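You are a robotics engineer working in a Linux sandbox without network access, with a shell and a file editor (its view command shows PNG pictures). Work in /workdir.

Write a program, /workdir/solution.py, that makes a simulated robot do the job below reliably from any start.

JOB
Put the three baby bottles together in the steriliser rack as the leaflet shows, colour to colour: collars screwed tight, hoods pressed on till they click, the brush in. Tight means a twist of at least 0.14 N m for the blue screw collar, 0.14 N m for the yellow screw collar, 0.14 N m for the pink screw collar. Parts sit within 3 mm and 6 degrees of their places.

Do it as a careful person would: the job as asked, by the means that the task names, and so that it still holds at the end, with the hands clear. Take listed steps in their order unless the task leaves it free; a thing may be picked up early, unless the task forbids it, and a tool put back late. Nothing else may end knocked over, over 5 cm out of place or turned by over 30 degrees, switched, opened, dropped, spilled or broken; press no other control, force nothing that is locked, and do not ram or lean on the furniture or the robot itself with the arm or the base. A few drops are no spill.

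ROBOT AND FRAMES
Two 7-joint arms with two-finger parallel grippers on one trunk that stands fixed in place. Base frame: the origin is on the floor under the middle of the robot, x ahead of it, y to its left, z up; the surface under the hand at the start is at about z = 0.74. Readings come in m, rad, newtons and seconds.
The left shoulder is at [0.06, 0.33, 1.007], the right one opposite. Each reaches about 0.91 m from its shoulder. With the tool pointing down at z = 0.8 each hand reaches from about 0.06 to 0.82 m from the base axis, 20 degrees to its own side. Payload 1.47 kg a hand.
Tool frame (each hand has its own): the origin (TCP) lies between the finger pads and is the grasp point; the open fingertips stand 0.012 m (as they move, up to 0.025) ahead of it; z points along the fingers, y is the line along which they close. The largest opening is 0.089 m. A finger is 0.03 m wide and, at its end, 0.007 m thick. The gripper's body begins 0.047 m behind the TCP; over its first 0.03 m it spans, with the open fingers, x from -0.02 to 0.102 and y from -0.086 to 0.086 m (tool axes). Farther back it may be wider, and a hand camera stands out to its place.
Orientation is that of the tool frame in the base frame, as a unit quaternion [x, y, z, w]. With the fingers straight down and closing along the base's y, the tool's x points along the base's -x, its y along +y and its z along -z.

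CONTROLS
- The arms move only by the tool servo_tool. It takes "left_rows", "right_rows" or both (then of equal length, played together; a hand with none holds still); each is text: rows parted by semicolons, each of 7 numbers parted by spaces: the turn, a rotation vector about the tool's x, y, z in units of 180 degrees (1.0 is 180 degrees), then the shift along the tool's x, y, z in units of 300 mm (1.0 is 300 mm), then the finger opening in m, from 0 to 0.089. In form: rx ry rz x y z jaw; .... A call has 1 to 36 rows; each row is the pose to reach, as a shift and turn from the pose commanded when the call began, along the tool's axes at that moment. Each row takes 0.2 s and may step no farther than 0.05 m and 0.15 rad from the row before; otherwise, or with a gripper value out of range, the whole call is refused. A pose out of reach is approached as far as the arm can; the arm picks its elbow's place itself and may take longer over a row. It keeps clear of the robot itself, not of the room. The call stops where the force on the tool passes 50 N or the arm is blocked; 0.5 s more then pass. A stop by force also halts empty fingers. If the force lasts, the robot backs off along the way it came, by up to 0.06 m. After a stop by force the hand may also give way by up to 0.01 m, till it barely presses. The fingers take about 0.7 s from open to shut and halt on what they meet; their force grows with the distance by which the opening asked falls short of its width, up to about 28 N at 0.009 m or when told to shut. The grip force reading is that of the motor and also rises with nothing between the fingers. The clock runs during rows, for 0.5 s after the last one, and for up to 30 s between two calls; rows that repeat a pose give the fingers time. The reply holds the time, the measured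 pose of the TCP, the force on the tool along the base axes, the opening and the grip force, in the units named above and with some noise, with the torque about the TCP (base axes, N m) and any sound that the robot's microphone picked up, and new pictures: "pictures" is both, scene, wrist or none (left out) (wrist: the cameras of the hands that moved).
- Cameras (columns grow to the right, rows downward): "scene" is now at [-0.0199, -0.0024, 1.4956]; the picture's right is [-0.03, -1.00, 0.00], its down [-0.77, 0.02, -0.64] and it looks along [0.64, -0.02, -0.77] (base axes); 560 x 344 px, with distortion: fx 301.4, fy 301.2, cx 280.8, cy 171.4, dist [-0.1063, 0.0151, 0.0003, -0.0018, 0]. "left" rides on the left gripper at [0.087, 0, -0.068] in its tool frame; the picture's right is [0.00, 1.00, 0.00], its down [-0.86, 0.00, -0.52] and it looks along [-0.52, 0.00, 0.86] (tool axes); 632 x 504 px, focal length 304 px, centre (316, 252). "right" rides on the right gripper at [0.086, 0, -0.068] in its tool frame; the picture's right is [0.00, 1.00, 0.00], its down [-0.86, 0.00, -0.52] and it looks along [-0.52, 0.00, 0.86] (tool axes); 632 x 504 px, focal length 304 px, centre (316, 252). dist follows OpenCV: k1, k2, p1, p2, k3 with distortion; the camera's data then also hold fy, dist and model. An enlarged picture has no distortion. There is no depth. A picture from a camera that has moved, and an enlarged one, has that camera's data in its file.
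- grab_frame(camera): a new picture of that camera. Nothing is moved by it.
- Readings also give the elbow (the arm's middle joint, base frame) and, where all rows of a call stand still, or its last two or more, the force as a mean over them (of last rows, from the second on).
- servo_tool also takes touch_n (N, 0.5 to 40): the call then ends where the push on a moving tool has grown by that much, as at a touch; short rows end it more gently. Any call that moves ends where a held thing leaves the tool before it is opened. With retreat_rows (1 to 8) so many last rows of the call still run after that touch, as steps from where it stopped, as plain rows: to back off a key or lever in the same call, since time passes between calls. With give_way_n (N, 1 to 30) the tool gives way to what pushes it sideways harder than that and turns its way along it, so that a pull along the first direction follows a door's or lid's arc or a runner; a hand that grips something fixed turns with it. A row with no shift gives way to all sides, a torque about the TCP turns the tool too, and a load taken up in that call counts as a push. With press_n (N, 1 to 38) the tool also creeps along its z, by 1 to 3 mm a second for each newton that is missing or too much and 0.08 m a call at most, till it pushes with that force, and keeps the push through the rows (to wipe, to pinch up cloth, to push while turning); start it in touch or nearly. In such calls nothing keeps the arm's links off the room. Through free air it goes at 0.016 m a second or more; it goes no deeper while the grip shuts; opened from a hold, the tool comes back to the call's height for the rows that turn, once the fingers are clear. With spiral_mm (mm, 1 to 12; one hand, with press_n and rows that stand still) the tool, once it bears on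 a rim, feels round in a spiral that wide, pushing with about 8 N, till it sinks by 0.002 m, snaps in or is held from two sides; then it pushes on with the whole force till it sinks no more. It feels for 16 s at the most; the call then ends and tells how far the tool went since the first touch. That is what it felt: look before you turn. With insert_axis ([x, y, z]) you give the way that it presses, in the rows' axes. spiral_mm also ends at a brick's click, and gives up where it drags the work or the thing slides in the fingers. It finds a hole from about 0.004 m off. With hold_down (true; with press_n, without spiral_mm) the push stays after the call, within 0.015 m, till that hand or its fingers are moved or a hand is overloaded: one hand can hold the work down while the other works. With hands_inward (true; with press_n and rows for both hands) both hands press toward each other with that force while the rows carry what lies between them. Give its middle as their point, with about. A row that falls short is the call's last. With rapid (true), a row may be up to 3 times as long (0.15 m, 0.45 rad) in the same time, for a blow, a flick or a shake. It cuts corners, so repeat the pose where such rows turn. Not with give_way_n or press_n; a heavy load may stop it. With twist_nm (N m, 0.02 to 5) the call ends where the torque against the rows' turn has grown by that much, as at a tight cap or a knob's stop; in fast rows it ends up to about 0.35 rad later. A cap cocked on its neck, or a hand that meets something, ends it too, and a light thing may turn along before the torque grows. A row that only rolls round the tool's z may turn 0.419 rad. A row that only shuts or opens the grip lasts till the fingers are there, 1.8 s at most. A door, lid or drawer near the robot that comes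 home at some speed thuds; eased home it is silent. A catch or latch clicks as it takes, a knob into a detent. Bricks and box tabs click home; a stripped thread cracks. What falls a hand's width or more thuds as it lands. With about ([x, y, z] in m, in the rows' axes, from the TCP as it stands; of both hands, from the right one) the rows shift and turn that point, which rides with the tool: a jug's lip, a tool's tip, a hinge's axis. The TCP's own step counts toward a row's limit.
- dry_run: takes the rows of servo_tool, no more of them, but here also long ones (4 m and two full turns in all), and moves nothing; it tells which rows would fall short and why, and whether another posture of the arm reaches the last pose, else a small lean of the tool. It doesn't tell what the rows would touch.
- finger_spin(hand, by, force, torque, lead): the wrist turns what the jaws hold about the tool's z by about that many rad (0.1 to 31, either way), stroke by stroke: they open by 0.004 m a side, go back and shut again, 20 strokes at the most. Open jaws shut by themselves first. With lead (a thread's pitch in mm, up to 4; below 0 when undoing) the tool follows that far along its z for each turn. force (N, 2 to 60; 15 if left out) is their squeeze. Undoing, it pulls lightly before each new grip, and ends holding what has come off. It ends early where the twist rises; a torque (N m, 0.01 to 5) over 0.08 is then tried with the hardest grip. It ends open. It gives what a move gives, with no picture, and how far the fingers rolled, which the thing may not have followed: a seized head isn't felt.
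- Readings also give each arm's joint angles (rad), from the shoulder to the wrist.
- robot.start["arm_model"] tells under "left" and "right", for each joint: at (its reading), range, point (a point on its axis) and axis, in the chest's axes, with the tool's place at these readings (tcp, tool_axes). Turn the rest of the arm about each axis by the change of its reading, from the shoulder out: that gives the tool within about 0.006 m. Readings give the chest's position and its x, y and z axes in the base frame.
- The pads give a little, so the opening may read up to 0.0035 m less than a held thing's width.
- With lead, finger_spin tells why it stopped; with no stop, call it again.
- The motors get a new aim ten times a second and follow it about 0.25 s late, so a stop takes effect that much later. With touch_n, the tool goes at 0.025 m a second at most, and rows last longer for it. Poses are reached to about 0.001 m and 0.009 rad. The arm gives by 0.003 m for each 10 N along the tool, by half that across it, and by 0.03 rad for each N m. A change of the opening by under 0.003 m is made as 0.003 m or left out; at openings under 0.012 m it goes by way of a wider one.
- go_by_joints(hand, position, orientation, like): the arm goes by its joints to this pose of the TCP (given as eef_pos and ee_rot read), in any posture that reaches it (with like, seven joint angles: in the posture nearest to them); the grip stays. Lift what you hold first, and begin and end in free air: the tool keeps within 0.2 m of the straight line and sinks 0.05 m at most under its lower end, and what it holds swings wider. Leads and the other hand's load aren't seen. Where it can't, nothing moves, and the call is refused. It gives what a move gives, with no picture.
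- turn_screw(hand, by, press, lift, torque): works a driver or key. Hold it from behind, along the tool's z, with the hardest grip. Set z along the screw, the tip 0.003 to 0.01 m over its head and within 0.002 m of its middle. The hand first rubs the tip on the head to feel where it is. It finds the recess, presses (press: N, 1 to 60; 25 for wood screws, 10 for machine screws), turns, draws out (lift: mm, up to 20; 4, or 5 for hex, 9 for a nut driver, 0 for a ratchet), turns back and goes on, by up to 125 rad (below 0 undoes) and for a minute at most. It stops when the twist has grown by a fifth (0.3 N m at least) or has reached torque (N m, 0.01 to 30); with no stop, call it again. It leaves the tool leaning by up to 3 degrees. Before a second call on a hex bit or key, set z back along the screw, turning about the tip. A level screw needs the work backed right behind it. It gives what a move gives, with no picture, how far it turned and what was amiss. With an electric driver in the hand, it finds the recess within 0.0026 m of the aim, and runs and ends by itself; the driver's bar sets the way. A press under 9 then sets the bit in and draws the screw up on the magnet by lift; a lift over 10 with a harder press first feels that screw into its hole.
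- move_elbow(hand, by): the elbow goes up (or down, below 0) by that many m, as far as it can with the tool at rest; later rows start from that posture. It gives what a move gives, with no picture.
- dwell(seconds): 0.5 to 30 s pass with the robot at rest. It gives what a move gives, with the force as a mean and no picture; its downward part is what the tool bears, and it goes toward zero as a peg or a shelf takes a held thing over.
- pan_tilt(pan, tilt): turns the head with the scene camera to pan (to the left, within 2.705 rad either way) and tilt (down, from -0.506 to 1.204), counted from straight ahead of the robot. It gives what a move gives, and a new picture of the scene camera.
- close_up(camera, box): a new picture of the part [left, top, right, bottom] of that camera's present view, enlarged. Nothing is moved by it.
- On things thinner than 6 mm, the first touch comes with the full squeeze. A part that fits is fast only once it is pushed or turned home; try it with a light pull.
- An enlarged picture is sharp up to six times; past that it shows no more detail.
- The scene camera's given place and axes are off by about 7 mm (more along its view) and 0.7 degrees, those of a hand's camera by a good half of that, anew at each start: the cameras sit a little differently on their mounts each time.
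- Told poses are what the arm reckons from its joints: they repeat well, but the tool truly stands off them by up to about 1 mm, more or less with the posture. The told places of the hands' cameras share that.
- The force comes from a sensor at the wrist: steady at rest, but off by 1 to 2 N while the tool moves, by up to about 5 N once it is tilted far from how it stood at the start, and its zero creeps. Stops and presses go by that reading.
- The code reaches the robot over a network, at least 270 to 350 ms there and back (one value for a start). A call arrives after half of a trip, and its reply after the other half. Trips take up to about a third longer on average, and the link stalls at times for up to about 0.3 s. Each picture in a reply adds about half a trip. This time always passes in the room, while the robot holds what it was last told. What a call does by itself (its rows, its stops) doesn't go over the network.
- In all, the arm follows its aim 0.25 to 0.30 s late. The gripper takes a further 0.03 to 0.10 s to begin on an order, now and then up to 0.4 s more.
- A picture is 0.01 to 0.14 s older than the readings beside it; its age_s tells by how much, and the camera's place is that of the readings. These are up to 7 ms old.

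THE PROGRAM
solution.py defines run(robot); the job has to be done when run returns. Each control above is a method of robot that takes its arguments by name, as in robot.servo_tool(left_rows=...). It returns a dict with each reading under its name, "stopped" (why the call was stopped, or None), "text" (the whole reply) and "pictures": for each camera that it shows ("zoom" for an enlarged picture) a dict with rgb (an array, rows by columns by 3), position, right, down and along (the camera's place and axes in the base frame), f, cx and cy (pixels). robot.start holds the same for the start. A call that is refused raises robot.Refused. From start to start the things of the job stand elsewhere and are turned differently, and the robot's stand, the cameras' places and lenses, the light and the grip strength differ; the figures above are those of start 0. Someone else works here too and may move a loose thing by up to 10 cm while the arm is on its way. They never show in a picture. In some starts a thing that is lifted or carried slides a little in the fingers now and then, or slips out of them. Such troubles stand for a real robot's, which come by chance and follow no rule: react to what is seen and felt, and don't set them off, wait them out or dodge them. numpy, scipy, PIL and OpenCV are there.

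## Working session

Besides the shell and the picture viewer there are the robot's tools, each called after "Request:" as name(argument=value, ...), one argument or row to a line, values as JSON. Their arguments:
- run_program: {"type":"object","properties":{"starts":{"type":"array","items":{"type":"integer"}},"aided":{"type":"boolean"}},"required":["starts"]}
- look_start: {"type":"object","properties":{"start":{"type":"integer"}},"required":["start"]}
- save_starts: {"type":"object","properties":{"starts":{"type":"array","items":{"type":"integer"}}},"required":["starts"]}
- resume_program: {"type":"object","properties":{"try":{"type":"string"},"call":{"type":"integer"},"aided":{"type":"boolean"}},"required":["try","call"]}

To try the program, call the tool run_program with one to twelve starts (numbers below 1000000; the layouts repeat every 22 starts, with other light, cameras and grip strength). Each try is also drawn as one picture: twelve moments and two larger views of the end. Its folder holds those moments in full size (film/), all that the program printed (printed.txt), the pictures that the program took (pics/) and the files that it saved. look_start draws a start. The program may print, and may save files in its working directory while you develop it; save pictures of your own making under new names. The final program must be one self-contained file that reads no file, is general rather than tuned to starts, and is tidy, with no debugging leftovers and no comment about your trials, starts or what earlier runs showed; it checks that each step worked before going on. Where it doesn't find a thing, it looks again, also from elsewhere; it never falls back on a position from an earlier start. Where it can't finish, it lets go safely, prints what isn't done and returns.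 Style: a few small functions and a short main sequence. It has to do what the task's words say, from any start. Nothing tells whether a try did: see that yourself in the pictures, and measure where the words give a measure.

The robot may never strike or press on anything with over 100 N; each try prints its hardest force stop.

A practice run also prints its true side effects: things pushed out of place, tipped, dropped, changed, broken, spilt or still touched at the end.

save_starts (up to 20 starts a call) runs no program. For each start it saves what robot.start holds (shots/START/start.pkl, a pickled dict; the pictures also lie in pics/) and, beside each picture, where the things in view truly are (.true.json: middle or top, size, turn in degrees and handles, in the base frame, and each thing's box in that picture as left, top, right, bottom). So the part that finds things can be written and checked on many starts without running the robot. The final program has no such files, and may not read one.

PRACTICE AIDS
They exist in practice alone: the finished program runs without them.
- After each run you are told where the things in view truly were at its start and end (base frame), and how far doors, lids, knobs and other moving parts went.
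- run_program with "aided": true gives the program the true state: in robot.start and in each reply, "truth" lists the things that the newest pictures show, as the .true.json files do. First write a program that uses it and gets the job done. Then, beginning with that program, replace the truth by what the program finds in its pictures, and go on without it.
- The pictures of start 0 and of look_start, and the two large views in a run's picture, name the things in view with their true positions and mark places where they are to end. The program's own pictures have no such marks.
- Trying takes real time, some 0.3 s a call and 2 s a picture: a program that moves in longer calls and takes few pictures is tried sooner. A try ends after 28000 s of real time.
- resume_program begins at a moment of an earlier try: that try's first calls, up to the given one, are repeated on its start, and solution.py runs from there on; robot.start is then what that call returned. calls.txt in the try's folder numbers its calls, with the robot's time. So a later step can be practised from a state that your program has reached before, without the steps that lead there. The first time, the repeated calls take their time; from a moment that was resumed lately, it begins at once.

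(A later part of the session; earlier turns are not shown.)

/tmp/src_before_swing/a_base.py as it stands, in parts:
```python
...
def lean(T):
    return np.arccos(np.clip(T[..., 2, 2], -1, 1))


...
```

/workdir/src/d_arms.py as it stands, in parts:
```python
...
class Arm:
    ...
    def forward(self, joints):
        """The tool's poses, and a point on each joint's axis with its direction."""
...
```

```bash
cd /workdir; (cat dev/t_refused.py | sed '/^out=\[\]/,$d'; cat <<'E'
np.set_printoptions(precision=1)
seen=set()
for run,n,h,ok,g,a,b,A in rows:
    if g>12 and np.abs(a-b).max()>.6 and (run,n,ok) not in seen:
        P=A.forward(np.linspace(a,b,30))[0]; t=180-np.degrees(lean(P))
        if ok and t.max()<25: continue
        seen.add((run,n,ok))
        print(run[-2:],n,h[0],'OK ' if ok else 'REF',a,b,f'tilt {t[0]:.0f}>{t[-1]:.0f} z {P[0,2,3]:.2f}>{P[-1,2,3]:.2f} x {P[0,0,3]:.2f}>{P[-1,0,3]:.2f}')
E
) | src/py | sed -E 's/ +/ /g'
```

```text
22 #63 r OK [-0.5 0.4 0.1 1.3 0.4 1.7 -2. ] [ 0.5 0.4 0. 1.4 -0.3 1.7 -1.5] tilt 32>24 z 1.03>1.02 x 0.58>0.53
22 #64 r OK [ 0.5 0.4 0. 1.4 -0.3 1.7 -1.5] [ 1.1 0.6 0. 1.4 -1.1 1.5 -1.2] tilt 24>60 z 1.02>1.02 x 0.53>0.49
22 #94 l OK [-0.1 1. -0.1 0.9 -0.2 1.1 0.5] [-0.3 0.3 0.3 2.4 -0.7 -0.5 0.8] tilt 17>54 z 0.88>0.93 x 0.79>0.64
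22 #94 l REF [-0.3 0.3 0.3 2.4 -0.7 -0.5 0.8] [ 1.1 0.6 0. 2.2 0.9 -1.4 -0.2] tilt 54>91 z 0.93>0.98 x 0.64>0.48
22 #95 l REF [-0.8 0.2 0.7 2.1 -1.7 -0.3 1.8] [ 1.1 0.6 0. 2.3 0.9 -1.4 -0.2] tilt 53>91 z 1.00>1.00 x 0.63>0.48
22 #96 l REF [-0.2 0.1 0.2 1.7 -2.5 -0.5 2.8] [-0.1 0.4 -0. 1.9 -1.5 -1.2 1.5] tilt 53>81 z 1.10>1.10 x 0.63>0.58
22 #97 l OK [-0.2 0.1 0.2 1.7 -2.5 -0.5 2.8] [-0.1 0.2 0. 2. -2.5 0.3 2.8] tilt 53>68 z 1.10>0.99 x 0.63>0.71
22 #98 l OK [-0.1 0.2 0. 2. -2.5 0.3 2.8] [-0.2 0.8 -0. 1.2 0.1 0.8 0.2] tilt 68>20 z 0.99>0.88 x 0.71>0.78
22 #116 l OK [ 0.1 0.7 -0. 1.4 0.2 0.8 2.3] [-0.1 0.8 0. 1.1 0.7 1.6 1.7] tilt 16>44 z 0.89>0.93 x 0.74>0.65
22 #117 l OK [-0.1 0.8 0. 1.1 0.7 1.6 1.7] [-0.2 0.8 0. 1.5 1.2 2. 0.8] tilt 44>89 z 0.93>0.97 x 0.65>0.56
22 #132 l OK [-0.3 0.8 0.1 1.2 -0. 0.9 0.3] [-0.1 0.2 0.1 2.5 -0.3 -0.5 0.6] tilt 16>55 z 0.90>0.94 x 0.77>0.63
22 #132 l REF [-0.1 0.2 0.1 2.5 -0.3 -0.5 0.6] [ 1. 0.6 0. 2.3 0.8 -1.5 -0.2] tilt 55>92 z 0.94>0.98 x 0.63>0.48
22 #133 l REF [-0.3 0. 0.2 2.4 -0.8 -0.3 1. ] [ 1.1 0.6 0. 2.3 0.8 -1.4 -0.2] tilt 55>92 z 1.00>1.00 x 0.63>0.48
22 #134 l REF [-0.1 0.1 0.1 1.8 -2.7 -0.4 3. ] [-0.1 0.4 -0. 1.8 -1.7 -1.2 1.7] tilt 55>72 z 1.10>1.10 x 0.63>0.58
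22 #151 l OK [0.1 0.5 0. 1.4 0.1 1.5 0.4] [ 0.3 -0.1 0. 2.3 1.1 0.6 -0.8] tilt 15>47 z 0.96>0.99 x 0.60>0.55
22 #152 l OK [ 0.3 -0.1 0. 2.3 1.1 0.6 -0.8] [ 1. 0.2 0.1 2.1 1.6 -0.7 -1.1] tilt 47>57 z 0.99>1.01 x 0.55>0.49
22 #223 r OK [ 0.3 -0.1 0. 2.4 -0.4 1. -0.1] [ 0.3 0.6 -0. 1.2 0.5 1.7 1.1] tilt 21>29 z 0.88>1.02 x 0.45>0.57
35 #104 l OK [ 0.7 0.7 0.1 1.2 0.3 0.8 -0.4] [ 0.9 0.6 0. 1.3 -0.4 1.1 -0.8] tilt 31>23 z 0.96>0.97 x 0.57>0.52
35 #105 l OK [ 0.9 0.6 0. 1.3 -0.4 1.1 -0.8] [ 1.1 0.3 0. 1.9 -1.3 1.1 -1.1] tilt 23>61 z 0.97>0.97 x 0.52>0.49
35 #120 l OK [ 0.3 0.4 -0. 1.4 -0. 1.3 0.3] [ 0.4 -0.1 0.1 2.3 1. 0.3 -0.7] tilt 2>45 z 0.98>0.99 x 0.63>0.56
35 #120 l REF [ 0.4 -0.1 0.1 2.3 1. 0.3 -0.7] [ 1.1 0.3 0. 2.4 1.1 -1.1 -0.4] tilt 45>74 z 0.99>0.99 x 0.56>0.48
35 #121 l REF [ 0.4 -0.1 0.1 2.3 1. 0.3 -0.7] [ 1.1 0.3 0. 2.4 1.2 -1.1 -0.4] tilt 44>74 z 0.99>1.00 x 0.56>0.48
35 #122 l REF [ 0.3 -0.2 0.1 2.2 0.6 0.5 -0.3] [ 1.1 0.1 0. 2.2 1.4 -1. -0.8] tilt 45>74 z 1.10>1.10 x 0.56>0.48
35 #123 l OK [ 0.3 -0.2 0.1 2.2 0.6 0.5 -0.3] [ 0.1 0.6 -0. 1.6 0.5 1. -0.3] tilt 45>22 z 1.10>0.87 x 0.56>0.66
35 #154 l OK [ 0.2 0.5 0.1 1.2 -0. 1.4 -1. ] [ 0.2 -0.1 0.1 2.3 -1.1 0.3 0.3] tilt 2>45 z 0.99>0.99 x 0.66>0.58
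35 #154 l REF [ 0.2 -0.1 0.1 2.3 -1.1 0.3 0.3] [-0.1 0.2 -0. 2.5 -1.3 -1.1 0.4] tilt 45>73 z 0.99>1.00 x 0.58>0.51
35 #155 l REF [ 0.2 -0.1 0.1 2.3 -1. 0.3 0.3] [-0.1 0.2 -0. 2.5 -1.3 -1.1 0.5] tilt 46>73 z 1.00>1.00 x 0.59>0.51
35 #156 l REF [ 0.4 -0.2 -0.1 2.2 -0.7 0.5 -0.1] [-0.2 0. -0. 2.3 -1.5 -1.1 0.9] tilt 45>73 z 1.10>1.10 x 0.59>0.51
35 #157 l OK [ 0.4 -0.2 -0.1 2.2 -0.7 0.5 -0.1] [ 0.2 0.8 0. 1.1 -0.1 1.2 -0.9] tilt 45>4 z 1.10>0.87 x 0.59>0.72
35 #175 l OK [0.2 0.5 0. 1.4 0. 1.2 0.2] [-0.2 0.2 0.6 2.5 -0.3 -0.7 0.5] tilt 1>63 z 0.94>0.97 x 0.66>0.57
35 #176 l OK [-0.2 0.2 0.6 2.5 -0.3 -0.7 0.5] [ 1.1 0.8 0. 1.5 1.8 -1.4 -0.9] tilt 63>74 z 0.97>0.99 x 0.57>0.49
35 #191 l REF [0.2 0.7 0. 1.1 0. 1.4 2.1] [ 1.2 0.6 -0. 1.6 -1.3 1.5 -1. ] tilt 5>73 z 0.96>0.99 x 0.68>0.49
35 #192 l REF [0.2 0.6 0. 1.2 0.1 1.5 2.1] [ 1.2 0.5 -0. 1.6 -1.3 1.5 -1. ] tilt 6>73 z 1.00>1.00 x 0.66>0.49
35 #193 l REF [0.2 0.3 0. 1.3 0.1 1.6 2.1] [ 1.2 0.4 0. 1.5 -1.3 1.5 -1.2] tilt 5>73 z 1.10>1.10 x 0.58>0.49
35 #212 l OK [ 0.2 0.5 0.1 1.2 0. 1.5 -1. ] [ 0.3 -0.2 0. 2.3 1.1 0.4 -1.4] tilt 4>48 z 1.01>1.01 x 0.64>0.56
35 #212 l REF [ 0.3 -0.2 0. 2.3 1.1 0.4 -1.4] [ 1.1 0.2 0. 2.4 1.4 -1.1 -0.6] tilt 48>71 z 1.01>1.02 x 0.56>0.48
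35 #213 l REF [ 0.2 -0.3 0. 2.2 0.8 0.6 -1.1] [ 1.1 0. 0. 2.3 1.6 -1.1 -0.9] tilt 48>71 z 1.10>1.10 x 0.56>0.48
35 #214 l OK [ 0.2 -0.3 0. 2.2 0.8 0.6 -1.1] [ 0.3 0.7 0. 1.5 -0.3 0.8 -0.6] tilt 48>19 z 1.10>0.87 x 0.56>0.73
35 #231 l REF [ 0.2 1.1 -0. 0.7 0.1 1.5 2.1] [ 1. 0.2 -0. 2.2 -1.8 0.9 -0.8] tilt 7>73 z 0.86>0.99 x 0.73>0.48
35 #232 l REF [ 0.2 0.6 -0. 1.1 0.1 1.6 2.1] [ 1. 0.1 -0. 2.2 -1.8 0.9 -0.9] tilt 8>73 z 1.00>1.00 x 0.65>0.48
35 #233 l REF [ 0.2 0.3 -0. 1.2 0.1 1.7 2.1] [ 1. -0. -0. 2.1 -1.6 0.9 -1.1] tilt 7>73 z 1.10>1.10 x 0.58>0.48
37 #75 l OK [-0.4 0.2 -0. 1.7 0. 1.1 0.4] [ 0.8 0.2 0.1 2. -1. 1.4 -1. ] tilt 5>59 z 0.99>1.01 x 0.59>0.51
37 #89 l OK [-0.2 0.2 0.1 1.6 0.3 1.2 -2.1] [ 0.7 -0. 0.2 2.2 -1.2 1.1 -1.2] tilt 18>60 z 1.04>1.04 x 0.63>0.50
37 #102 l REF [-0.1 0.6 0.3 1.6 0.3 0.6 -2.6] [-0.4 0.5 -0. 1.6 1. 1.9 0.8] tilt 27>72 z 0.89>0.99 x 0.73>0.56
37 #104 l OK [-0.1 0.5 0.3 1.4 0.2 0.9 -2.5] [-0.1 0.5 0. 1.4 0.7 1.5 -0.8] tilt 26>41 z 1.00>1.00 x 0.73>0.64
37 #105 l OK [-0.1 0.5 0. 1.4 0.7 1.5 -0.8] [-0.4 0.5 -0. 1.6 1. 1.9 0.8] tilt 41>72 z 1.00>1.00 x 0.64>0.55
41 #74 l OK [-0.2 0.6 -0. 1.2 0.1 1.8 -1.9] [ 1. 0.5 0. 1.6 -0.9 1.6 -1. ] tilt 22>59 z 0.98>1.00 x 0.60>0.51
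41 #88 l OK [-0.4 0.4 0. 1.4 0.3 1.2 0.3] [ 0.1 -0.2 0.1 2.4 1.3 0.3 -0.8] tilt 18>52 z 1.02>1.03 x 0.67>0.58
41 #88 l REF [ 0.1 -0.2 0.1 2.4 1.3 0.3 -0.8] [ 1.1 0.3 0. 2.2 1.3 -1. -0.7] tilt 52>71 z 1.03>1.03 x 0.58>0.48
41 #89 l REF [ 0.1 -0.3 0.1 2.3 0.9 0.4 -0.4] [ 1.2 0.2 0. 2.1 1.5 -0.9 -1. ] tilt 53>71 z 1.10>1.10 x 0.57>0.48
41 #90 l OK [ 0.1 -0.3 0.1 2.3 0.9 0.4 -0.4] [ 1. 0.4 0. 1.8 -0. 0.9 -2.1] tilt 53>6 z 1.10>0.88 x 0.57>0.35
41 #108 r OK [ 0.4 -0.2 0.2 2.5 -0.2 1.1 0.6] [ 1.2 0.5 0. 1.8 -1.5 1.2 -1. ] tilt 17>74 z 0.90>0.99 x 0.35>0.49
41 #125 l OK [-0. -0.1 0. 2.1 -0.3 1.2 0.1] [ 1. 0.2 0. 1.9 -1.1 1.1 1.9] tilt 15>53 z 0.96>1.01 x 0.48>0.49
41 #391 l REF [ 1. 0.4 -0.1 2.5 2.1 -1.1 -0.2] [ 0. -0.6 -0. 3. 0.7 0.5 -0.1] tilt 60>28 z 0.87>0.87 x 0.37>0.38
41 #392 l REF [ 0.9 0.1 -0.1 2.4 2.1 -1.3 -0.6] [-0.1 -1. -0.1 3. 0.8 0.8 -0.4] tilt 60>49 z 1.00>1.00 x 0.37>0.38
41 #393 l REF [ 0.9 -0.1 -0.1 2.2 2.2 -1.5 -0.9] [-0. -1.2 -0.2 2.9 0.9 0.8 -0.6] tilt 60>66 z 1.10>1.10 x 0.37>0.38
41 #394 l OK [ 0.9 -0.1 -0.1 2.2 2.2 -1.5 -0.9] [ 0.6 -0.9 0. 3. 2. -0.4 -0.7] tilt 60>54 z 1.10>0.98 x 0.37>0.38
41 #394 l REF [ 0.6 -0.9 0. 3. 2. -0.4 -0.7] [-0.2 -0. -0. 2.5 0.4 1.1 0.6] tilt 54>30 z 0.98>0.85 x 0.38>0.38
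41 #395 l REF [ 0.7 -0.9 -0.1 2.9 2. -0.6 -0.8] [-0.2 -0.9 -0.2 3. 1.1 0.9 -0.3] tilt 53>60 z 1.00>1.00 x 0.38>0.38
41 #396 l REF [ 0.9 -0.9 -0.2 2.5 2.2 -0.9 -1.1] [-0.1 -1.1 -0.3 3. 1.2 0.9 -0.5] tilt 53>80 z 1.10>1.10 x 0.38>0.38
41 #397 l OK [ 0.9 -0.9 -0.2 2.5 2.2 -0.9 -1.1] [-0.1 -0.3 -0.1 2.7 1.9 0.8 -1.2] tilt 53>71 z 1.10>0.97 x 0.38>0.51
41 #398 l OK [-0.1 -0.3 -0.1 2.7 1.9 0.8 -1.2] [-0.1 0.8 0. 1.3 0.4 1.4 0.8] tilt 71>30 z 0.97>0.84 x 0.51>0.64
41 #433 l OK [-0.3 0.8 0. 1.4 0.9 1.6 -2.3] [-0. 0.1 0.1 2.2 0. 1.4 0.1] tilt 60>30 z 0.88>0.88 x 0.62>0.39
```

```bash
cd /workdir; ./t2 042_start41 383 445 190 | grep -v REFUSED
```

```text
#383 {pic,l7} p=[0.5442,-0.0415,1.0364] F=[0.0,-0.4,0.1] w=0.0595 q=[0.65,0.51,0.01,1.16,-0.0,1.49,-0.0] 
 == hood blue #383 real=1147
#384 real=1162 go_by {hand: left} p=[0.441,0.0972,0.9577] F=[0.5,-0.4,0.0] w=0.0595 q=[0.5,-0.35,-0.01,2.65,1.39,0.41,-0.66] 
#385 real=1163 go_by {hand: left} p=[0.3366,0.2349,0.8791] F=[0.1,-0.3,-0.2] w=0.0595 q=[1.05,0.48,0.05,2.36,2.22,-1.24,-0.26] 
#386 {pic,l2} p=[0.3368,0.2355,0.8546] F=[0.2,-0.3,0.0] w=0.0595 q=[1.06,0.56,0.05,2.35,2.21,-1.2,-0.2] 
#387 {pic,l3,touch_n: 6} p=[0.3513,0.2596,0.7969] F=[0.3,-0.4,0.0] w=0.0595 q=[1.04,0.72,0.01,2.36,2.1,-1.08,-0.06] 
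#388 {l2,touch_n: 6} p=[0.372,0.2928,0.7744] F=[0.4,-0.7,0.1] w=0.0595 q=[1.04,0.79,-0.08,2.39,2.0,-0.98,0.01] 
#389 {l1} p=[0.3718,0.2925,0.7744] F=[0.4,-0.6,0.3] w=0.046 q=[1.04,0.79,-0.08,2.39,2.0,-0.98,0.01] 
#390 {pic,l4} p=[0.3712,0.2924,0.8242] F=[0.2,-0.5,-0.3] w=0.046 q=[1.02,0.61,-0.07,2.44,2.04,-1.04,-0.11] 
#391 {l2} p=[0.3711,0.2936,0.874] F=[0.0,-0.4,-0.3] w=0.046 q=[0.99,0.44,-0.07,2.47,2.07,-1.12,-0.25] 
#392 {l3} p=[0.3713,0.2929,1.0004] F=[0.4,-0.2,-0.4] w=0.046 q=[0.94,0.09,-0.06,2.39,2.15,-1.34,-0.64] 
#393 {l3} p=[0.3711,0.2935,1.1002] F=[0.0,-0.6,0.0] w=0.046 q=[0.91,-0.07,-0.06,2.21,2.16,-1.52,-0.94] 
#394 real=1196 go_by {hand: left} p=[0.3773,0.2984,0.9759] F=[0.5,-0.2,0.0] w=0.046 q=[0.61,-0.86,0.04,2.97,1.96,-0.44,-0.65] 
#395 {l1} p=[0.3776,0.2991,1.0] F=[0.5,-0.4,-0.5] w=0.046 q=[0.71,-0.88,-0.07,2.88,2.05,-0.55,-0.8] 
#396 {l3} p=[0.3778,0.2983,1.0995] F=[0.5,-0.5,-0.2] w=0.046 q=[0.92,-0.9,-0.2,2.54,2.22,-0.86,-1.12] 
#397 real=1205 go_by {hand: left} p=[0.5107,0.3021,0.9689] F=[0.6,-0.6,-0.2] w=0.046 q=[-0.06,-0.32,-0.12,2.7,1.95,0.75,-1.17] 
#398 real=1207 go_by {hand: left} p=[0.6445,0.3055,0.8393] F=[0.3,-0.2,0.1] w=0.0465 q=[-0.12,0.78,0.0,1.3,0.42,1.41,0.78] 
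#399 {l2,touch_n: 6} p=[0.6449,0.3051,0.7899] F=[0.3,-0.2,1.0] w=0.0465 q=[-0.12,0.85,0.0,1.33,0.43,1.32,0.75] stopped in row 2 (left hand): TOUCH
#400 {l1} p=[0.6448,0.3051,0.7898] F=[0.3,0.1,0.4] w=0.0592 q=[-0.12,0.85,0.0,1.33,0.43,1.32,0.75] 
#401 {pic,l7} p=[0.6646,0.3399,0.8991] F=[0.2,-0.1,0.4] w=0.0592 q=[-0.18,0.85,-0.0,1.01,0.4,1.63,0.82] 
 TROUBLE the blue hood had to be moved first
#402 {l1} p=[0.6644,0.3399,0.8988] F=[0.4,-0.1,0.4] w=0.0693 q=[-0.18,0.85,-0.0,1.01,0.4,1.63,0.82] 
#403 {pic,l7} p=[0.678,0.3648,0.9542] F=[0.5,-0.4,-0.2] w=0.0693 q=[-0.23,1.13,0.03,0.36,0.4,1.99,0.94] left hand OOR: row 4 (row 4: the arm is stretched; short by 0.01 m and 0.0 rad)
#404 real=1218 go_by {hand: left} p=[0.2995,0.4639,1.0602] F=[0.3,-0.3,0.2] w=0.0693 q=[-0.48,-0.7,-0.02,2.38,-0.01,1.47,-0.5] 
#405 {pic,l14,r14} p=[0.5697,0.1896,1.08] F=[0.4,-0.5,0.3] w=0.0887 q=[0.01,0.19,0.3,1.49,-0.06,1.47,-1.26] p=[0.5706,-0.1904,1.08] F=[-0.3,-0.2,0.0] w=0.0887 q=[0.23,0.19,0.04,1.49,-0.01,1.
#406 {pic,l16,r16} p=[0.6394,0.4,1.0498] F=[0.0,-0.5,0.1] w=0.0887 q=[-0.2,-0.0,0.06,2.01,0.12,0.62,-0.22] p=[0.6007,-0.1106,1.0499] F=[0.4,-0.2,0.1] w=0.0887 q=[0.39,0.02,0.06,1.95,-0.34,0.
#407 {pic,l9,r9} p=[0.6197,0.1298,1.0502] F=[0.4,-0.2,-0.2] w=0.0887 q=[0.08,0.06,0.32,1.92,-0.33,0.7,0.6] p=[0.6498,-0.3913,1.0494] F=[0.2,-0.2,0.3] w=0.0887 q=[0.1,0.03,-0.22,1.97,0.12,0.6
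#408 {pic,l8,r8} p=[0.4796,0.3095,1.0496] F=[0.3,0.0,0.1] w=0.0887 q=[-0.05,-0.34,0.09,2.2,0.03,1.11,0.03] p=[0.4799,-0.2896,1.0493] F=[0.0,-0.1,-0.2] w=0.0887 q=[0.16,-0.34,-0.05,2.19,-0.04
 == hood blue #408 real=1234
#409 real=1240 go_by {hand: right} p=[0.3007,-0.3559,1.0602] F=[0.2,0.2,-0.2] w=0.0887 q=[-0.1,-0.83,-0.0,2.44,-0.0,1.52,-0.1] 
#410 real=1242 go_by {hand: left} p=[0.6269,0.2766,0.9062] F=[0.0,-0.3,0.2] w=0.0887 q=[0.19,0.32,-0.01,1.84,-0.35,0.91,1.46] 
#411 {pic,l2} p=[0.6269,0.2771,0.9065] F=[0.2,0.0,-0.1] w=0.0587 q=[0.19,0.32,-0.01,1.84,-0.35,0.91,1.46] 
#412 {pic,l3,touch_n: 6} p=[0.6268,0.2923,0.8344] F=[-0.1,-0.4,0.0] w=0.0587 q=[0.12,0.38,-0.02,2.01,-0.31,0.57,1.43] 
#413 {l3,touch_n: 6} p=[0.6383,0.297,0.7889] F=[0.2,-0.3,0.1] w=0.0587 q=[0.17,0.59,-0.04,1.77,-0.34,0.81,1.41] 
#414 {l1} p=[0.6384,0.2968,0.7893] F=[0.2,-0.2,0.0] w=0.0455 q=[0.17,0.59,-0.04,1.77,-0.34,0.81,1.41] 
#415 {pic,l4} p=[0.6389,0.2961,0.839] F=[-0.1,-0.2,-0.1] w=0.0455 q=[0.17,0.51,-0.03,1.74,-0.32,0.92,1.38] 
 TROUBLE there is no way to handle the blue hood
#416 {l2} p=[0.6377,0.2986,0.8406] F=[0.1,-0.4,-0.2] w=0.0455 q=[0.12,0.42,-0.02,1.91,-0.27,0.69,1.38] 
#417 {l2,touch_n: 6} p=[0.6378,0.299,0.7901] F=[0.2,-0.2,0.4] w=0.0455 q=[0.13,0.52,-0.04,1.93,-0.3,0.57,1.41] stopped in row 2 (left hand): TOUCH
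#418 {l1} p=[0.6377,0.299,0.7901] F=[0.1,-0.4,-0.1] w=0.0587 q=[0.13,0.52,-0.04,1.93,-0.3,0.57,1.41] 
#419 {pic,l7} p=[0.6252,0.2858,0.9085] F=[0.2,-0.3,0.2] w=0.0587 q=[0.15,0.29,-0.02,1.9,-0.24,0.84,1.36] 
#420 real=1257 go_by {hand: left} p=[0.2995,0.4638,1.0598] F=[0.2,-0.3,0.2] w=0.0587 q=[-0.48,-0.71,-0.02,2.38,-0.01,1.47,-0.5] 
#421 {pic,l14,r14} p=[0.4697,0.2398,1.1097] F=[0.3,-0.2,0.0] w=0.0887 q=[0.04,-0.19,0.16,1.83,0.03,1.5,-1.38] p=[0.4699,-0.1402,1.1109] F=[0.1,0.0,0.0] w=0.0887 q=[0.33,-0.08,0.09,1.72,0.01,
#422 {pic,l16,r16} p=[0.5397,0.4499,1.0796] F=[0.1,-0.4,0.0] w=0.0887 q=[-0.29,-0.31,-0.0,2.22,0.22,0.73,-0.42] p=[0.5004,-0.0604,1.0807] F=[-0.2,-0.5,0.2] w=0.0887 q=[0.28,-0.2,0.34,2.09,-0
#423 {pic,l9,r9} p=[0.5203,0.1792,1.0806] F=[0.2,-0.4,-0.1] w=0.0887 q=[-0.23,-0.4,0.54,2.25,0.06,0.74,0.29] p=[0.5495,-0.341,1.0815] F=[0.2,-0.3,0.1] w=0.0887 q=[0.17,-0.35,-0.17,2.26,-0.08
#424 {pic,l8,r8} p=[0.3799,0.3597,1.0799] F=[0.1,-0.5,0.0] w=0.0887 q=[-0.24,-0.69,0.09,2.35,0.09,1.3,-0.18] p=[0.3803,-0.2393,1.0798] F=[0.2,0.0,-0.2] w=0.0887 q=[0.23,-0.64,0.06,2.33,-0.02
 == hood blue #424 real=1272
#425 real=1290 go_by {hand: right} p=[0.3004,-0.3562,1.0598] F=[0.1,0.2,0.2] w=0.0887 q=[-0.1,-0.83,-0.0,2.44,-0.0,1.53,-0.1] 
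#426 real=1292 go_by {hand: left} p=[0.6402,0.3376,0.867] F=[-0.1,-0.4,0.2] w=0.0887 q=[-0.34,0.95,0.0,1.13,0.82,1.74,-2.31] 
#427 {pic,l2} p=[0.6402,0.3376,0.8661] F=[0.1,-0.5,0.0] w=0.0587 q=[-0.34,0.96,0.0,1.13,0.82,1.74,-2.31] 
#428 {pic,l3,touch_n: 6} p=[0.633,0.3094,0.8093] F=[0.0,-0.4,0.0] w=0.0587 q=[-0.3,0.98,0.02,1.24,0.83,1.62,-2.38] 
#429 {l2,touch_n: 6} p=[0.6233,0.2722,0.7865] F=[0.4,-0.3,0.4] w=0.0587 q=[-0.26,0.95,0.04,1.38,0.86,1.5,-2.41] 
#430 {l1} p=[0.6236,0.2718,0.7867] F=[0.3,-0.1,0.3] w=0.046 q=[-0.26,0.94,0.04,1.38,0.86,1.5,-2.41] 
#431 {pic,l4} p=[0.6237,0.2719,0.8365] F=[0.2,-0.5,-0.1] w=0.046 q=[-0.25,0.85,0.02,1.4,0.87,1.56,-2.37] 
#432 {l1} p=[0.6239,0.2719,0.8763] F=[0.1,-0.6,0.1] w=0.046 q=[-0.26,0.78,0.02,1.4,0.87,1.6,-2.32] 
#433 real=1304 go_by {hand: left} p=[0.3907,0.2944,0.876] F=[0.0,-0.4,0.1] w=0.046 q=[-0.01,0.09,0.1,2.19,0.03,1.38,0.07] 
#434 {l2} p=[0.3909,0.294,0.8267] F=[0.2,-0.3,-0.1] w=0.046 q=[0.08,0.18,0.0,2.24,0.04,1.24,0.05] 
#435 {l2,touch_n: 6} p=[0.3909,0.294,0.7774] F=[-0.2,-0.3,0.6] w=0.046 q=[0.08,0.3,0.0,2.26,0.04,1.11,0.05] stopped in row 2 (left hand): TOUCH
#436 {l1} p=[0.3909,0.294,0.7774] F=[0.0,-0.4,0.0] w=0.0592 q=[0.08,0.3,0.0,2.26,0.04,1.11,0.05] 
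#437 {pic,l7} p=[0.4306,0.2939,0.8867] F=[-0.1,-0.1,0.1] w=0.0592 q=[0.07,0.2,0.0,2.02,0.04,1.44,0.06] 
 TROUBLE the blue hood had to be moved first
#438 {l1} p=[0.4306,0.2938,0.8865] F=[0.0,-0.1,0.2] w=0.0693 q=[0.07,0.2,0.0,2.02,0.04,1.44,0.06] 
#439 {pic,l7} p=[0.4708,0.2937,0.996] F=[0.2,-0.3,0.1] w=0.0693 q=[0.07,0.24,-0.0,1.65,0.04,1.78,0.06] 
#440 real=1311 go_by {hand: left} p=[0.2995,0.4639,1.0601] F=[0.1,-0.1,0.1] w=0.0693 q=[-0.48,-0.7,-0.02,2.38,-0.01,1.47,-0.49] 
#441 {pic,l14,r14} p=[0.5504,0.2399,1.0297] F=[0.3,-0.5,0.0] w=0.0887 q=[-0.02,0.07,0.21,1.78,-0.01,1.3,-1.38] p=[0.5502,-0.14,1.0294] F=[0.3,-0.2,0.3] w=0.0887 q=[0.27,0.16,0.11,1.66,-0.02,
#442 {pic,l16,r16} p=[0.6198,0.45,1.0001] F=[0.5,-0.4,-0.2] w=0.0887 q=[-0.22,0.02,-0.01,2.13,0.25,0.5,-0.42] p=[0.5801,-0.0601,0.9992] F=[0.0,-0.2,0.3] w=0.0887 q=[0.46,0.09,0.08,2.01,-0.46
#443 {pic,l9,r9} p=[0.5997,0.1795,1.0002] F=[0.2,-0.6,-0.1] w=0.0887 q=[0.01,-0.02,0.29,2.16,-0.3,0.51,0.53] p=[0.6302,-0.34,1.0] F=[0.3,-0.4,-0.3] w=0.0887 q=[0.16,0.0,-0.18,2.15,0.01,0.47,
#444 {pic,l8,r8} p=[0.4603,0.3601,1.0003] F=[0.4,-0.5,0.3] w=0.0887 q=[-0.09,-0.38,0.0,2.37,0.03,0.98,-0.1] p=[0.4596,-0.2403,0.9993] F=[0.0,-0.3,-0.2] w=0.0887 q=[0.24,-0.35,0.0,2.35,-0.05,
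```

```bash
cd /workdir; awk '/^#383/{p=1} p' runs/042_start41/trace.txt | grep -v "^#\|REFUSED\|File\|~~\|\^\^" | grep "way\|fit\|hood" | cut -c1-170; ./t2 042_start35 24 96 170 | grep -v REFUSED
```

```text
      fit297 pink hood n=1 was=0.66 score=0.74 d=[ 1.3 -1.8  2.6] rot=3.1 err=[ 1.5 -1.3  2.6] tilt 3.1/0
      fit298 pink hood n=1 was=0.66 score=0.73 d=[ 1.8 -2.2  3.1] rot=5.1 err=[ 2.  -1.7  3.1] tilt 5.2/0
    == hood blue #383 t=1066.5 real=1147
      way left cost=3.3 w=0.049 slant=120 tilt=60 p=[0.3727 0.2947 0.7744] q=[ 0.88  0.78  0.06  2.41  1.92 -1.07  0.07]
      fit299 blue hood n=1 was=0.28 score=0.66 d=[-1.2 -2.   0.1] rot=0.0 err=[-0.8 -0.8  0.5] tilt 180.0/180
      fit300 blue hood n=2 was=0.65 score=0.66 d=[ 0.2 -0.   0.1] rot=0.0 err=[-0.6 -0.8  0.6] tilt 180.0/180
      fit301 held blue hood n=1 was=0.49 score=0.65 d=[0.6 0.4 0.3] rot=0.4 err=[-0.5 -1.5  0.6] tilt 179.6/180
      fit302 held blue hood n=1 was=0.49 score=0.66 d=[0.6 0.4 0.3] rot=0.6 err=[-0.5 -1.5  0.6] tilt 179.4/180
      fit303 held blue hood n=1 was=0.24 score=0.49 d=[2.  2.6 0.2] rot=0.9 err=[-0.6 -1.7 -1.5] tilt 169.4/180
      fit304 held blue hood n=1 was=0.29 score=0.65 d=[-0.6 -1.6 -2.2] rot=10.8 err=[-0.5 -1.5  0.6] tilt 179.3/180
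      way left cost=0.6 w=0.049 slant=120 tilt=30 p=[0.3907 0.2941 0.7769] q=[0.08 0.31 0.   2.25 0.05 1.12 0.05]
      way left cost=0.7 w=0.049 slant=120 tilt=30 p=[0.3907 0.2941 0.7769] q=[0.08 0.31 0.   2.25 0.05 1.12 0.05]
      way left cost=0.6 w=0.049 slant=120 tilt=30 p=[0.3844 0.2831 0.7769] q=[ 0.35  0.21 -0.01  2.4  -0.4   0.99 -0.4 ]
      way left cost=0.7 w=0.049 slant=120 tilt=30 p=[0.3844 0.3631 0.7769] q=[ 0.14  0.16 -0.01  2.48 -0.53  0.92 -0.5 ]
      way left cost=1.2 w=0.049 slant=120 tilt=30 p=[0.6444 0.2831 0.7889] q=[ 0.23  0.91  0.    1.21 -0.38  1.42 -0.68]
      way left cost=0.6 w=0.049 slant=120 tilt=30 p=[0.3842 0.305  0.7769] q=[-0.16  0.16  0.01  2.48  0.52  0.92  0.48]
      way left cost=0.6 w=0.049 slant=120 tilt=30 p=[0.3842 0.385  0.7769] q=[-0.37  0.22  0.01  2.4   0.4   0.99  0.39]
      way left cost=0.6 w=0.049 slant=120 tilt=30 p=[0.6442 0.305  0.7889] q=[-0.11  0.85 -0.01  1.32  0.44  1.33  0.75]
    TROUBLE the blue hood had to be moved first
      fit305 pink hood n=2 was=0.55 score=0.71 d=[-1.  -0.8 -0.9] rot=0.6 err=[-0.2 -0.3 -0.9] tilt 0.6/0
      fit306 pink hood n=2 was=0.55 score=0.72 d=[-1.  -0.8 -0.9] rot=0.8 err=[-0.1 -0.3 -0.9] tilt 0.8/0
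      fit307 yellow hood n=2 was=0.65 score=0.74 d=[-0.2 -0.3 -0.9] rot=2.1 err=[ 0.2  0.2 -0.9] tilt 2.1/0
      fit308 yellow hood n=2 was=0.65 score=0.72 d=[ 0.  -0.3 -0.8] rot=3.0 err=[ 0.4  0.2 -0.8] tilt 3.0/0
      fit309 blue collar n=4 was=0.58 score=0.85 d=[ 1.3 -0.4  0.8] rot=2.9 err=[0.1 0.1 0.8] tilt 2.9/0
      fit310 blue collar n=4 was=0.58 score=0.85 d=[ 1.3 -0.4  0.9] rot=3.4 err=[0.2 0.1 0.9] tilt 3.4/0
      blue hood [0.6364 0.2948 0.7778] tilt 92
    == hood blue #408 t=1149.5 real=1234
      fit311 blue hood n=1 was=0.63 score=0.72 d=[-0.3 -0.   0.9] rot=3.4 err=[ 0.1 -0.2  1.7] tilt 88.6/90
      fit312 blue hood n=2 was=0.65 score=0.71 d=[-0.3 -0.4 -2. ] rot=0.5 err=[-0.1 -0.6 -0.3] tilt 89.1/90
      fit313 held blue hood n=1 was=0.47 score=0.57 d=[-0.7 -0.7 -0.1] rot=4.5 err=[-0.3 -0.9  0.6] tilt 93.4/89
      fit314 held blue hood n=1 was=0.47 score=0.57 d=[-0.7 -0.7 -0.1] rot=4.5 err=[-0.3 -0.9  0.6] tilt 93.4/89
      fit315 held blue hood n=1 was=0.22 score=0.57 d=[ 0.4  1.4 -1. ] rot=14.9 err=[-0.3 -0.8  0.6] tilt 92.5/89
      fit316 held blue hood n=1 was=0.29 score=0.34 d=[-1.6 -2.1 -1.9] rot=6.3 err=[-0.1 -0.1 -1.6] tilt 106.6/89
    TROUBLE there is no way to handle the blue hood
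    w = _feasible(way, part)
    raise Trouble(f'there is no way to handle the {part.name}')
      way left cost=1.3 w=0.049 slant=79 tilt=13 p=[0.638  0.2992 0.7901] q=[ 0.21  0.52 -0.13  1.93 -0.22  0.56  1.35]
      fit317 pink hood n=3 was=0.43 score=0.67 d=[-2.2  0.4  0.4] rot=3.0 err=[-0.6 -0.1  0.4] tilt 3.0/0
      fit318 pink hood n=3 was=0.43 score=0.67 d=[-2.4  0.5  0.4] rot=4.7 err=[-0.8 -0.1  0.4] tilt 4.7/0
      fit319 yellow hood n=2 was=0.63 score=0.78 d=[-1.1  0.7  0. ] rot=0.7 err=[-0.2  0.1  0. ] tilt 0.7/0
      fit320 yellow hood n=2 was=0.63 score=0.79 d=[-1.1  0.7 -0. ] rot=1.0 err=[-0.2  0.2 -0. ] tilt 1.0/0
      fit321 blue collar n=4 was=0.69 score=0.84 d=[0.8 0.2 0.9] rot=1.7 err=[-0.  -0.4  0.9] tilt 1.7/0
      fit322 blue collar n=4 was=0.69 score=0.84 d=[0.8 0.2 0.9] rot=2.1 err=[-0.  -0.4  0.9] tilt 2.1/0
      blue hood [0.621  0.2599 0.7735] tilt 180
    == hood blue #424 t=1203.1 real=1272
      way left cost=3.2 w=0.049 slant=120 tilt=60 p=[0.6237 0.2706 0.7864] q=[-0.36  0.97  0.2   1.36  0.74  1.45 -2.36]
      fit323 blue hood n=1 was=0.53 score=0.75 d=[0.4 1.2 0. ] rot=0.0 err=[0.4 1.1 0.6] tilt 180.0/180
      fit324 blue hood n=2 was=0.73 score=0.73 d=[-0.1  0.2  0.2] rot=0.0 err=[0.3 1.3 0.7] tilt 180.0/180
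      fit325 held blue hood n=1 was=0.48 score=0.58 d=[-0.3 -0.5  0.4] rot=0.1 err=[0.  0.8 0.7] tilt 179.8/180
      fit326 held blue hood n=1 was=0.48 score=0.58 d=[-0.3 -0.5  0.4] rot=0.2 err=[0.  0.8 0.7] tilt 179.8/180
      fit327 held blue hood n=1 was=0.24 score=0.46 d=[-0.8 -2.4  1.6] rot=13.5 err=[ 0.1  1.6 -0. ] tilt 155.0/180
      fit328 held blue hood n=1 was=0.26 score=0.58 d=[ 0.3  1.9 -2.1] rot=11.3 err=[0.1 0.8 0.7] tilt 179.7/180
      way left cost=0.6 w=0.049 slant=120 tilt=30 p=[0.3909 0.2941 0.7764] q=[0.08 0.3  0.   2.26 0.05 1.11 0.05]
    TROUBLE the blue hood had to be moved first
      fit329 pink hood n=2 was=0.66 score=0.84 d=[-0.4 -0.5  0.7] rot=0.8 err=[ 0.5 -0.4  0.7] tilt 0.8/0
      fit330 pink hood n=2 was=0.66 score=0.84 d=[-0.5 -0.5  0.6] rot=0.9 err=[ 0.5 -0.4  0.6] tilt 0.9/0
#24 {l2} p=[0.6827,0.1357,0.948] F=[-0.6,-0.2,0.2] w=0.0648 q=[0.28,0.44,0.03,1.59,-0.04,0.85,0.09] 
#25 {pic,l3,touch_n: 6} p=[0.6913,0.1303,0.8739] F=[-0.9,-0.4,0.4] w=0.0648 q=[0.29,0.56,0.03,1.63,-0.05,0.69,0.1] 
#26 {l2,touch_n: 6} p=[0.7028,0.1296,0.8307] F=[-0.8,-0.4,0.5] w=0.0648 q=[0.29,0.66,0.02,1.59,-0.06,0.63,0.11] 
#27 {l1} p=[0.7024,0.1295,0.8311] F=[-0.7,-0.4,0.4] w=0.0547 q=[0.29,0.66,0.02,1.59,-0.06,0.63,0.11] 
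#28 {pic,l4} p=[0.7026,0.1287,0.8814] F=[-0.9,-0.5,0.2] w=0.0547 q=[0.29,0.59,0.03,1.56,-0.05,0.74,0.1] 
#29 {l3} p=[0.6969,0.1309,0.9796] F=[-0.9,-0.4,-0.1] w=0.0547 q=[0.28,0.48,0.03,1.44,-0.05,0.96,0.09] 
#30 real=123 go_by {hand: left} p=[0.5314,0.0092,0.9804] F=[-0.6,-0.5,0.0] w=0.0547 q=[0.59,0.14,0.02,1.91,-0.04,0.83,0.1] 
#31 {pic,l2} p=[0.5313,0.0088,0.9506] F=[-0.7,-0.3,0.0] w=0.0547 q=[0.59,0.18,0.02,1.96,-0.04,0.75,0.1] 
#32 {pic,l3,touch_n: 6} p=[0.5402,0.0036,0.8771] F=[-0.9,-0.4,0.0] w=0.0547 q=[0.58,0.31,0.02,2.0,-0.05,0.57,0.12] 
#33 {l1,touch_n: 6} p=[0.5401,0.0036,0.8778] F=[-1.0,-0.2,-0.1] w=0.0547 q=[0.58,0.31,0.02,2.0,-0.05,0.57,0.12] 
#34 {l25,touch_n: 6} p=[0.5403,0.0041,0.8389] F=[-0.4,0.0,0.9] w=0.0547 q=[0.53,0.38,0.07,2.03,-0.06,0.47,0.03] stopped in row 25 (left hand): TOUCH
#35 {l1} p=[0.5403,0.0041,0.8388] F=[-0.6,-0.4,0.2] w=0.0648 q=[0.53,0.38,0.07,2.03,-0.06,0.47,0.03] 
#36 {pic,l7} p=[0.5229,0.0151,0.9563] F=[-0.5,-0.3,0.4] w=0.0648 q=[0.51,0.13,0.09,2.0,-0.02,0.75,0.01] 
 == bottle pink #36 real=137
#37 real=144 go_by {hand: left} p=[0.3,0.4136,1.06] F=[0.1,-0.1,0.3] w=0.0648 q=[-0.31,-0.78,-0.02,2.42,-0.01,1.5,-0.33] 
#38 real=145 go_by {hand: right} p=[0.7932,-0.2996,0.9208] F=[-0.3,0.2,-0.2] w=0.0323 q=[0.05,0.8,-0.0,1.09,-0.01,0.99,0.04] 
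#39 {pic,r2} p=[0.8043,-0.2993,0.8958] F=[0.1,0.0,0.3] w=0.0652 q=[0.04,0.88,-0.0,1.03,-0.0,0.97,0.04] 
#40 {pic,r3,touch_n: 6} p=[0.8154,-0.2963,0.8229] F=[-0.3,0.2,-0.2] w=0.0652 q=[0.09,1.06,-0.05,0.91,-0.06,0.95,0.09] 
#41 {r2,touch_n: 6} p=[0.8259,-0.2995,0.7774] F=[-0.2,0.1,-0.3] w=0.0652 q=[0.08,1.15,-0.04,0.88,-0.05,0.85,0.08] 
#42 {r1} p=[0.8262,-0.2993,0.7767] F=[-0.1,0.1,0.2] w=0.0547 q=[0.08,1.15,-0.04,0.89,-0.05,0.85,0.08] 
#43 {pic,r4} p=[0.826,-0.2995,0.827] F=[-0.3,0.1,-0.5] w=0.0547 q=[0.08,1.08,-0.04,0.87,-0.05,0.93,0.07] 
#44 {r3} p=[0.7706,-0.3033,0.95] F=[-0.2,0.0,-0.4] w=0.0547 q=[0.09,0.68,-0.04,1.21,-0.06,0.99,0.06] 
#45 real=157 go_by {hand: right} p=[0.6397,-0.3437,0.9517] F=[-0.5,-0.2,-0.7] w=0.0547 q=[-0.14,0.51,0.03,1.39,0.22,1.39,-2.26] 
#46 {r3} p=[0.6523,-0.345,0.8378] F=[-0.4,-0.1,-1.1] w=0.0547 q=[-0.14,0.65,0.04,1.49,0.23,1.15,-2.31] 
#47 {r2,touch_n: 6} p=[0.6527,-0.3446,0.789] F=[-0.7,0.0,0.0] w=0.0547 q=[-0.15,0.73,0.06,1.51,0.23,1.06,-2.33] stopped in row 2 (right hand): TOUCH
#48 {r1} p=[0.6526,-0.3447,0.7889] F=[-0.5,0.2,-0.3] w=0.0644 q=[-0.15,0.73,0.06,1.51,0.23,1.06,-2.33] 
#49 {pic,r7} p=[0.6616,-0.3655,0.9058] F=[-0.4,-0.1,-0.4] w=0.0644 q=[-0.19,0.63,0.06,1.32,0.2,1.34,-2.3] 
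 TROUBLE the pink bottle had to be moved first
#50 {r1} p=[0.6615,-0.3654,0.9056] F=[-0.6,0.0,-0.2] w=0.0743 q=[-0.19,0.63,0.06,1.32,0.2,1.34,-2.3] 
#51 {pic,r7} p=[0.6707,-0.3847,1.0235] F=[-0.5,0.1,-0.3] w=0.0743 q=[-0.22,0.72,0.07,0.85,0.18,1.73,-2.24] 
#52 real=169 go_by {hand: right} p=[0.3,-0.4058,1.0597] F=[-0.4,0.1,-0.2] w=0.0743 q=[-0.29,-0.79,-0.01,2.42,-0.0,1.51,-0.3] 
#53 {pic,l14,r14} p=[0.5093,0.2785,1.0599] F=[0.0,-0.2,0.2] w=0.0888 q=[0.11,-0.1,0.0,1.88,-0.0,1.35,-1.46] p=[0.5103,-0.0993,1.0599] F=[-0.8,0.0,0.1] w=0.0883 q=[0.19,0.
#54 {pic,l16,r16} p=[0.5794,0.4906,1.0299] F=[-1.3,-0.5,0.3] w=0.0888 q=[-0.15,-0.1,-0.18,2.16,0.26,0.6,-0.52] p=[0.5396,-0.02,1.0304] F=[-0.2,-0.1,-0.4] w=0.0883 q=[0.34
#55 {pic,l9,r9} p=[0.5599,0.2205,1.0301] F=[-1.2,-0.4,0.5] w=0.0888 q=[-0.04,-0.23,0.28,2.29,-0.12,0.56,0.33] p=[0.5903,-0.3002,1.03] F=[0.2,-0.2,-0.4] w=0.0883 q=[0.12,-
#56 {pic,l8,r8} p=[0.4193,0.3998,1.0304] F=[-0.3,-0.1,0.3] w=0.0888 q=[-0.1,-0.52,-0.09,2.39,-0.02,1.1,-0.17] p=[0.4195,-0.1997,1.0305] F=[-0.5,-0.5,-0.4] w=0.0883 q=[0.2
 == bottle blue #56 real=185
#57 real=191 go_by {hand: left} p=[0.2996,0.414,1.0605] F=[-0.2,0.0,0.4] w=0.0888 q=[-0.31,-0.78,-0.02,2.42,-0.01,1.5,-0.33] 
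#58 real=193 go_by {hand: right} p=[0.6812,-0.1443,0.9511] F=[-0.4,0.2,0.0] w=0.0883 q=[0.27,0.66,0.03,1.15,-0.02,1.33,0.04] 
#59 {pic,r2} p=[0.681,-0.1443,0.9511] F=[-0.6,0.1,-0.3] w=0.0644 q=[0.27,0.66,0.03,1.16,-0.02,1.33,0.04] 
#60 {pic,r3,touch_n: 6} p=[0.6811,-0.1449,0.8765] F=[-0.4,-0.1,-0.2] w=0.0644 q=[0.27,0.7,0.03,1.3,-0.02,1.14,0.04] 
#61 {r2,touch_n: 6} p=[0.6808,-0.1449,0.8309] F=[-0.2,0.0,-0.1] w=0.0644 q=[0.26,0.75,0.03,1.36,-0.02,1.03,0.04] 
#62 {r1} p=[0.6807,-0.145,0.8306] F=[-0.3,0.0,0.1] w=0.0545 q=[0.26,0.75,0.03,1.36,-0.02,1.03,0.04] 
#63 {pic,r4} p=[0.6813,-0.145,0.8811] F=[-0.5,-0.1,-0.7] w=0.0545 q=[0.26,0.7,0.04,1.3,-0.02,1.15,0.04] 
#64 {r3} p=[0.6349,-0.1592,0.9811] F=[-0.2,-0.2,-0.7] w=0.0545 q=[0.26,0.44,0.04,1.41,-0.02,1.29,0.04] 
#65 real=206 go_by {hand: right} p=[0.5298,0.0863,0.9815] F=[-0.3,-0.2,-0.9] w=0.0545 q=[0.71,0.56,0.02,1.24,-0.01,1.34,-0.06] 
#66 {pic,r2} p=[0.5429,0.0971,0.9515] F=[-0.7,-0.1,-0.8] w=0.0545 q=[0.71,0.64,0.02,1.2,-0.01,1.3,-0.06] 
#67 {pic,r3,touch_n: 6} p=[0.5427,0.0985,0.8767] F=[-0.1,-0.1,-0.6] w=0.0545 q=[0.71,0.68,0.02,1.34,-0.02,1.11,-0.05] 
#68 {r1,touch_n: 6} p=[0.5424,0.0996,0.8762] F=[-0.2,0.0,-0.9] w=0.0545 q=[0.71,0.68,0.03,1.34,-0.02,1.11,-0.05] 
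#69 {r25,touch_n: 6} p=[0.5427,0.0983,0.8387] F=[-1.9,0.1,3.9] w=0.0545 q=[0.71,0.73,0.02,1.37,-0.0,1.04,-0.06] 
#70 {r1} p=[0.5427,0.0983,0.8386] F=[-0.5,0.0,0.0] w=0.0652 q=[0.71,0.73,0.02,1.38,-0.01,1.04,-0.06] 
#71 {pic,r7} p=[0.5426,0.0967,0.9552] F=[-0.7,0.0,-0.4] w=0.0652 q=[0.7,0.63,0.02,1.19,-0.01,1.31,-0.06] 
 == bottle pink #71 real=223
#72 real=227 go_by {hand: right} p=[0.5937,-0.2495,0.9338] F=[-0.2,-0.3,-0.1] w=0.0652 q=[0.43,0.23,-0.02,2.0,-0.93,1.05,2.01] 
#73 {pic,r3} p=[0.5937,-0.2494,0.8833] F=[-0.1,0.0,-0.1] w=0.0652 q=[0.44,0.32,-0.03,2.02,-0.98,0.98,2.11] 
#74 {pic,r5,touch_n: 6} p=[0.5894,-0.281,0.8129] F=[0.3,-0.1,-0.2] w=0.0652 q=[1.47,0.98,-1.23,2.46,-0.22,-0.2,2.19] 
#75 {r6,touch_n: 6} p=[0.5857,-0.2872,0.8051] F=[0.8,-0.8,0.6] w=0.0652 q=[1.48,1.29,-1.16,2.55,0.05,-0.59,2.48] stopped in row 5 (right hand): TOUCH
 TROUBLE the fingers cannot get at the pink bottle
#76 {r1} p=[0.5855,-0.2866,0.8044] F=[0.3,-0.3,-0.4] w=0.0752 q=[1.49,1.3,-1.15,2.55,0.06,-0.59,2.48] 
#77 {pic,r7} p=[0.5185,-0.259,0.8786] F=[0.6,0.0,-0.1] w=0.0752 q=[1.9,1.07,-1.38,2.8,0.08,-0.42,2.34] 
#78 {r1} p=[0.5185,-0.259,0.9031] F=[0.7,0.0,-0.4] w=0.0752 q=[1.96,1.01,-1.48,2.82,0.06,-0.37,2.27] 
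#79 real=237 go_by {hand: right} p=[0.3,-0.4063,1.0597] F=[0.3,-0.5,-0.6] w=0.0752 q=[-0.29,-0.79,-0.01,2.42,-0.01,1.5,-0.3] 
#80 {pic,l14,r14} p=[0.5684,0.1887,1.0799] F=[-0.1,0.2,0.8] w=0.0888 q=[0.11,0.18,0.19,1.5,-0.04,1.47,-1.28] p=[0.57,-0.1901,1.0798] F=[-0.3,0.0,-0.1] w=0.0888 q=[0.12,0.
#81 {pic,l16,r16} p=[0.6403,0.4003,1.0499] F=[-1.4,-0.6,0.7] w=0.0888 q=[-0.1,0.0,-0.04,2.0,0.11,0.62,-0.21] p=[0.6001,-0.1096,1.0501] F=[0.6,-0.4,0.0] w=0.0888 q=[0.28,0
#82 {pic,l9,r9} p=[0.6205,0.13,1.0505] F=[-1.6,-0.6,0.3] w=0.0888 q=[0.17,0.05,0.23,1.92,-0.33,0.7,0.6] p=[0.65,-0.3903,1.0499] F=[0.3,-0.2,-0.2] w=0.0888 q=[0.0,0.03,-0.
#83 {pic,l8,r8} p=[0.4801,0.3105,1.0503] F=[-0.3,-0.4,0.3] w=0.0888 q=[0.07,-0.34,-0.02,2.19,-0.01,1.11,0.05] p=[0.48,-0.2896,1.0504] F=[-0.2,-0.1,-0.2] w=0.0888 q=[0.07,
 == bottle pink #83 real=250
#84 real=254 go_by {hand: left} p=[0.2999,0.414,1.0602] F=[0.3,-0.4,0.5] w=0.0888 q=[-0.31,-0.79,-0.02,2.42,-0.01,1.5,-0.33] 
#85 real=255 go_by {hand: right} p=[0.5938,-0.2501,0.8835] F=[-0.2,-0.4,0.8] w=0.0888 q=[0.42,0.32,-0.02,2.03,-1.0,0.98,2.12] 
#86 {pic,r2} p=[0.5932,-0.2499,0.8827] F=[0.1,-0.2,0.2] w=0.0648 q=[0.42,0.32,-0.02,2.03,-1.0,0.98,2.12] 
#87 {pic,r4,touch_n: 6} p=[0.5954,-0.2769,0.8169] F=[-0.1,-0.3,0.0] w=0.0648 q=[0.4,0.35,-0.13,2.21,-1.48,0.64,2.76] 
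#88 {r2,touch_n: 6} p=[0.6173,-0.2969,0.7893] F=[0.6,-0.4,0.0] w=0.0648 q=[0.37,0.47,-0.16,2.14,-1.64,0.6,2.93] stopped in row 2 (right hand): TOUCH
 TROUBLE the fingers cannot get at the pink bottle
#89 {r1} p=[0.617,-0.297,0.7888] F=[1.9,-0.9,1.8] w=0.0748 q=[0.38,0.47,-0.17,2.14,-1.65,0.6,2.93] 
#90 {pic,r7} p=[0.5697,-0.2577,0.8796] F=[0.4,-0.1,0.1] w=0.0748 q=[0.44,0.14,-0.09,2.32,-1.4,0.72,2.7] 
#91 real=267 go_by {hand: right} p=[0.3004,-0.4056,1.0599] F=[-0.2,-0.3,-0.2] w=0.0748 q=[-0.29,-0.79,-0.01,2.42,-0.01,1.51,-0.3] 
#92 {pic,l14,r14} p=[0.4701,0.2391,1.1106] F=[0.2,-0.1,0.4] w=0.0888 q=[0.16,-0.19,0.05,1.83,0.01,1.5,-1.36] p=[0.4706,-0.1395,1.1101] F=[-0.2,-0.3,-0.2] w=0.0888 q=[0.2,
#93 {pic,l16,r16} p=[0.5399,0.4498,1.0811] F=[-1.2,-0.6,0.6] w=0.0888 q=[-0.18,-0.31,-0.1,2.23,0.17,0.72,-0.38] p=[0.5001,-0.0601,1.0804] F=[0.5,0.0,-0.4] w=0.0888 q=[0.1
#94 {pic,l9,r9} p=[0.5198,0.18,1.0815] F=[-1.1,-0.4,0.1] w=0.0888 q=[-0.1,-0.38,0.42,2.25,-0.01,0.74,0.34] p=[0.55,-0.3403,1.0798] F=[0.6,0.0,-0.6] w=0.0888 q=[0.07,-0.34
#95 {pic,l8,r8} p=[0.3787,0.3596,1.0802] F=[-0.7,-0.2,0.3] w=0.0888 q=[-0.14,-0.69,0.02,2.36,0.04,1.3,-0.12] p=[0.3805,-0.2402,1.0801] F=[-0.2,-0.4,-0.2] w=0.0888 q=[0.14
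 == bottle pink #95 real=280
#96 real=284 go_by {hand: right} p=[0.2999,-0.4062,1.0597] F=[-0.2,-0.1,-0.2] w=0.0888 q=[-0.29,-0.79,-0.01,2.42,-0.0,1.51,-0.3] 
```

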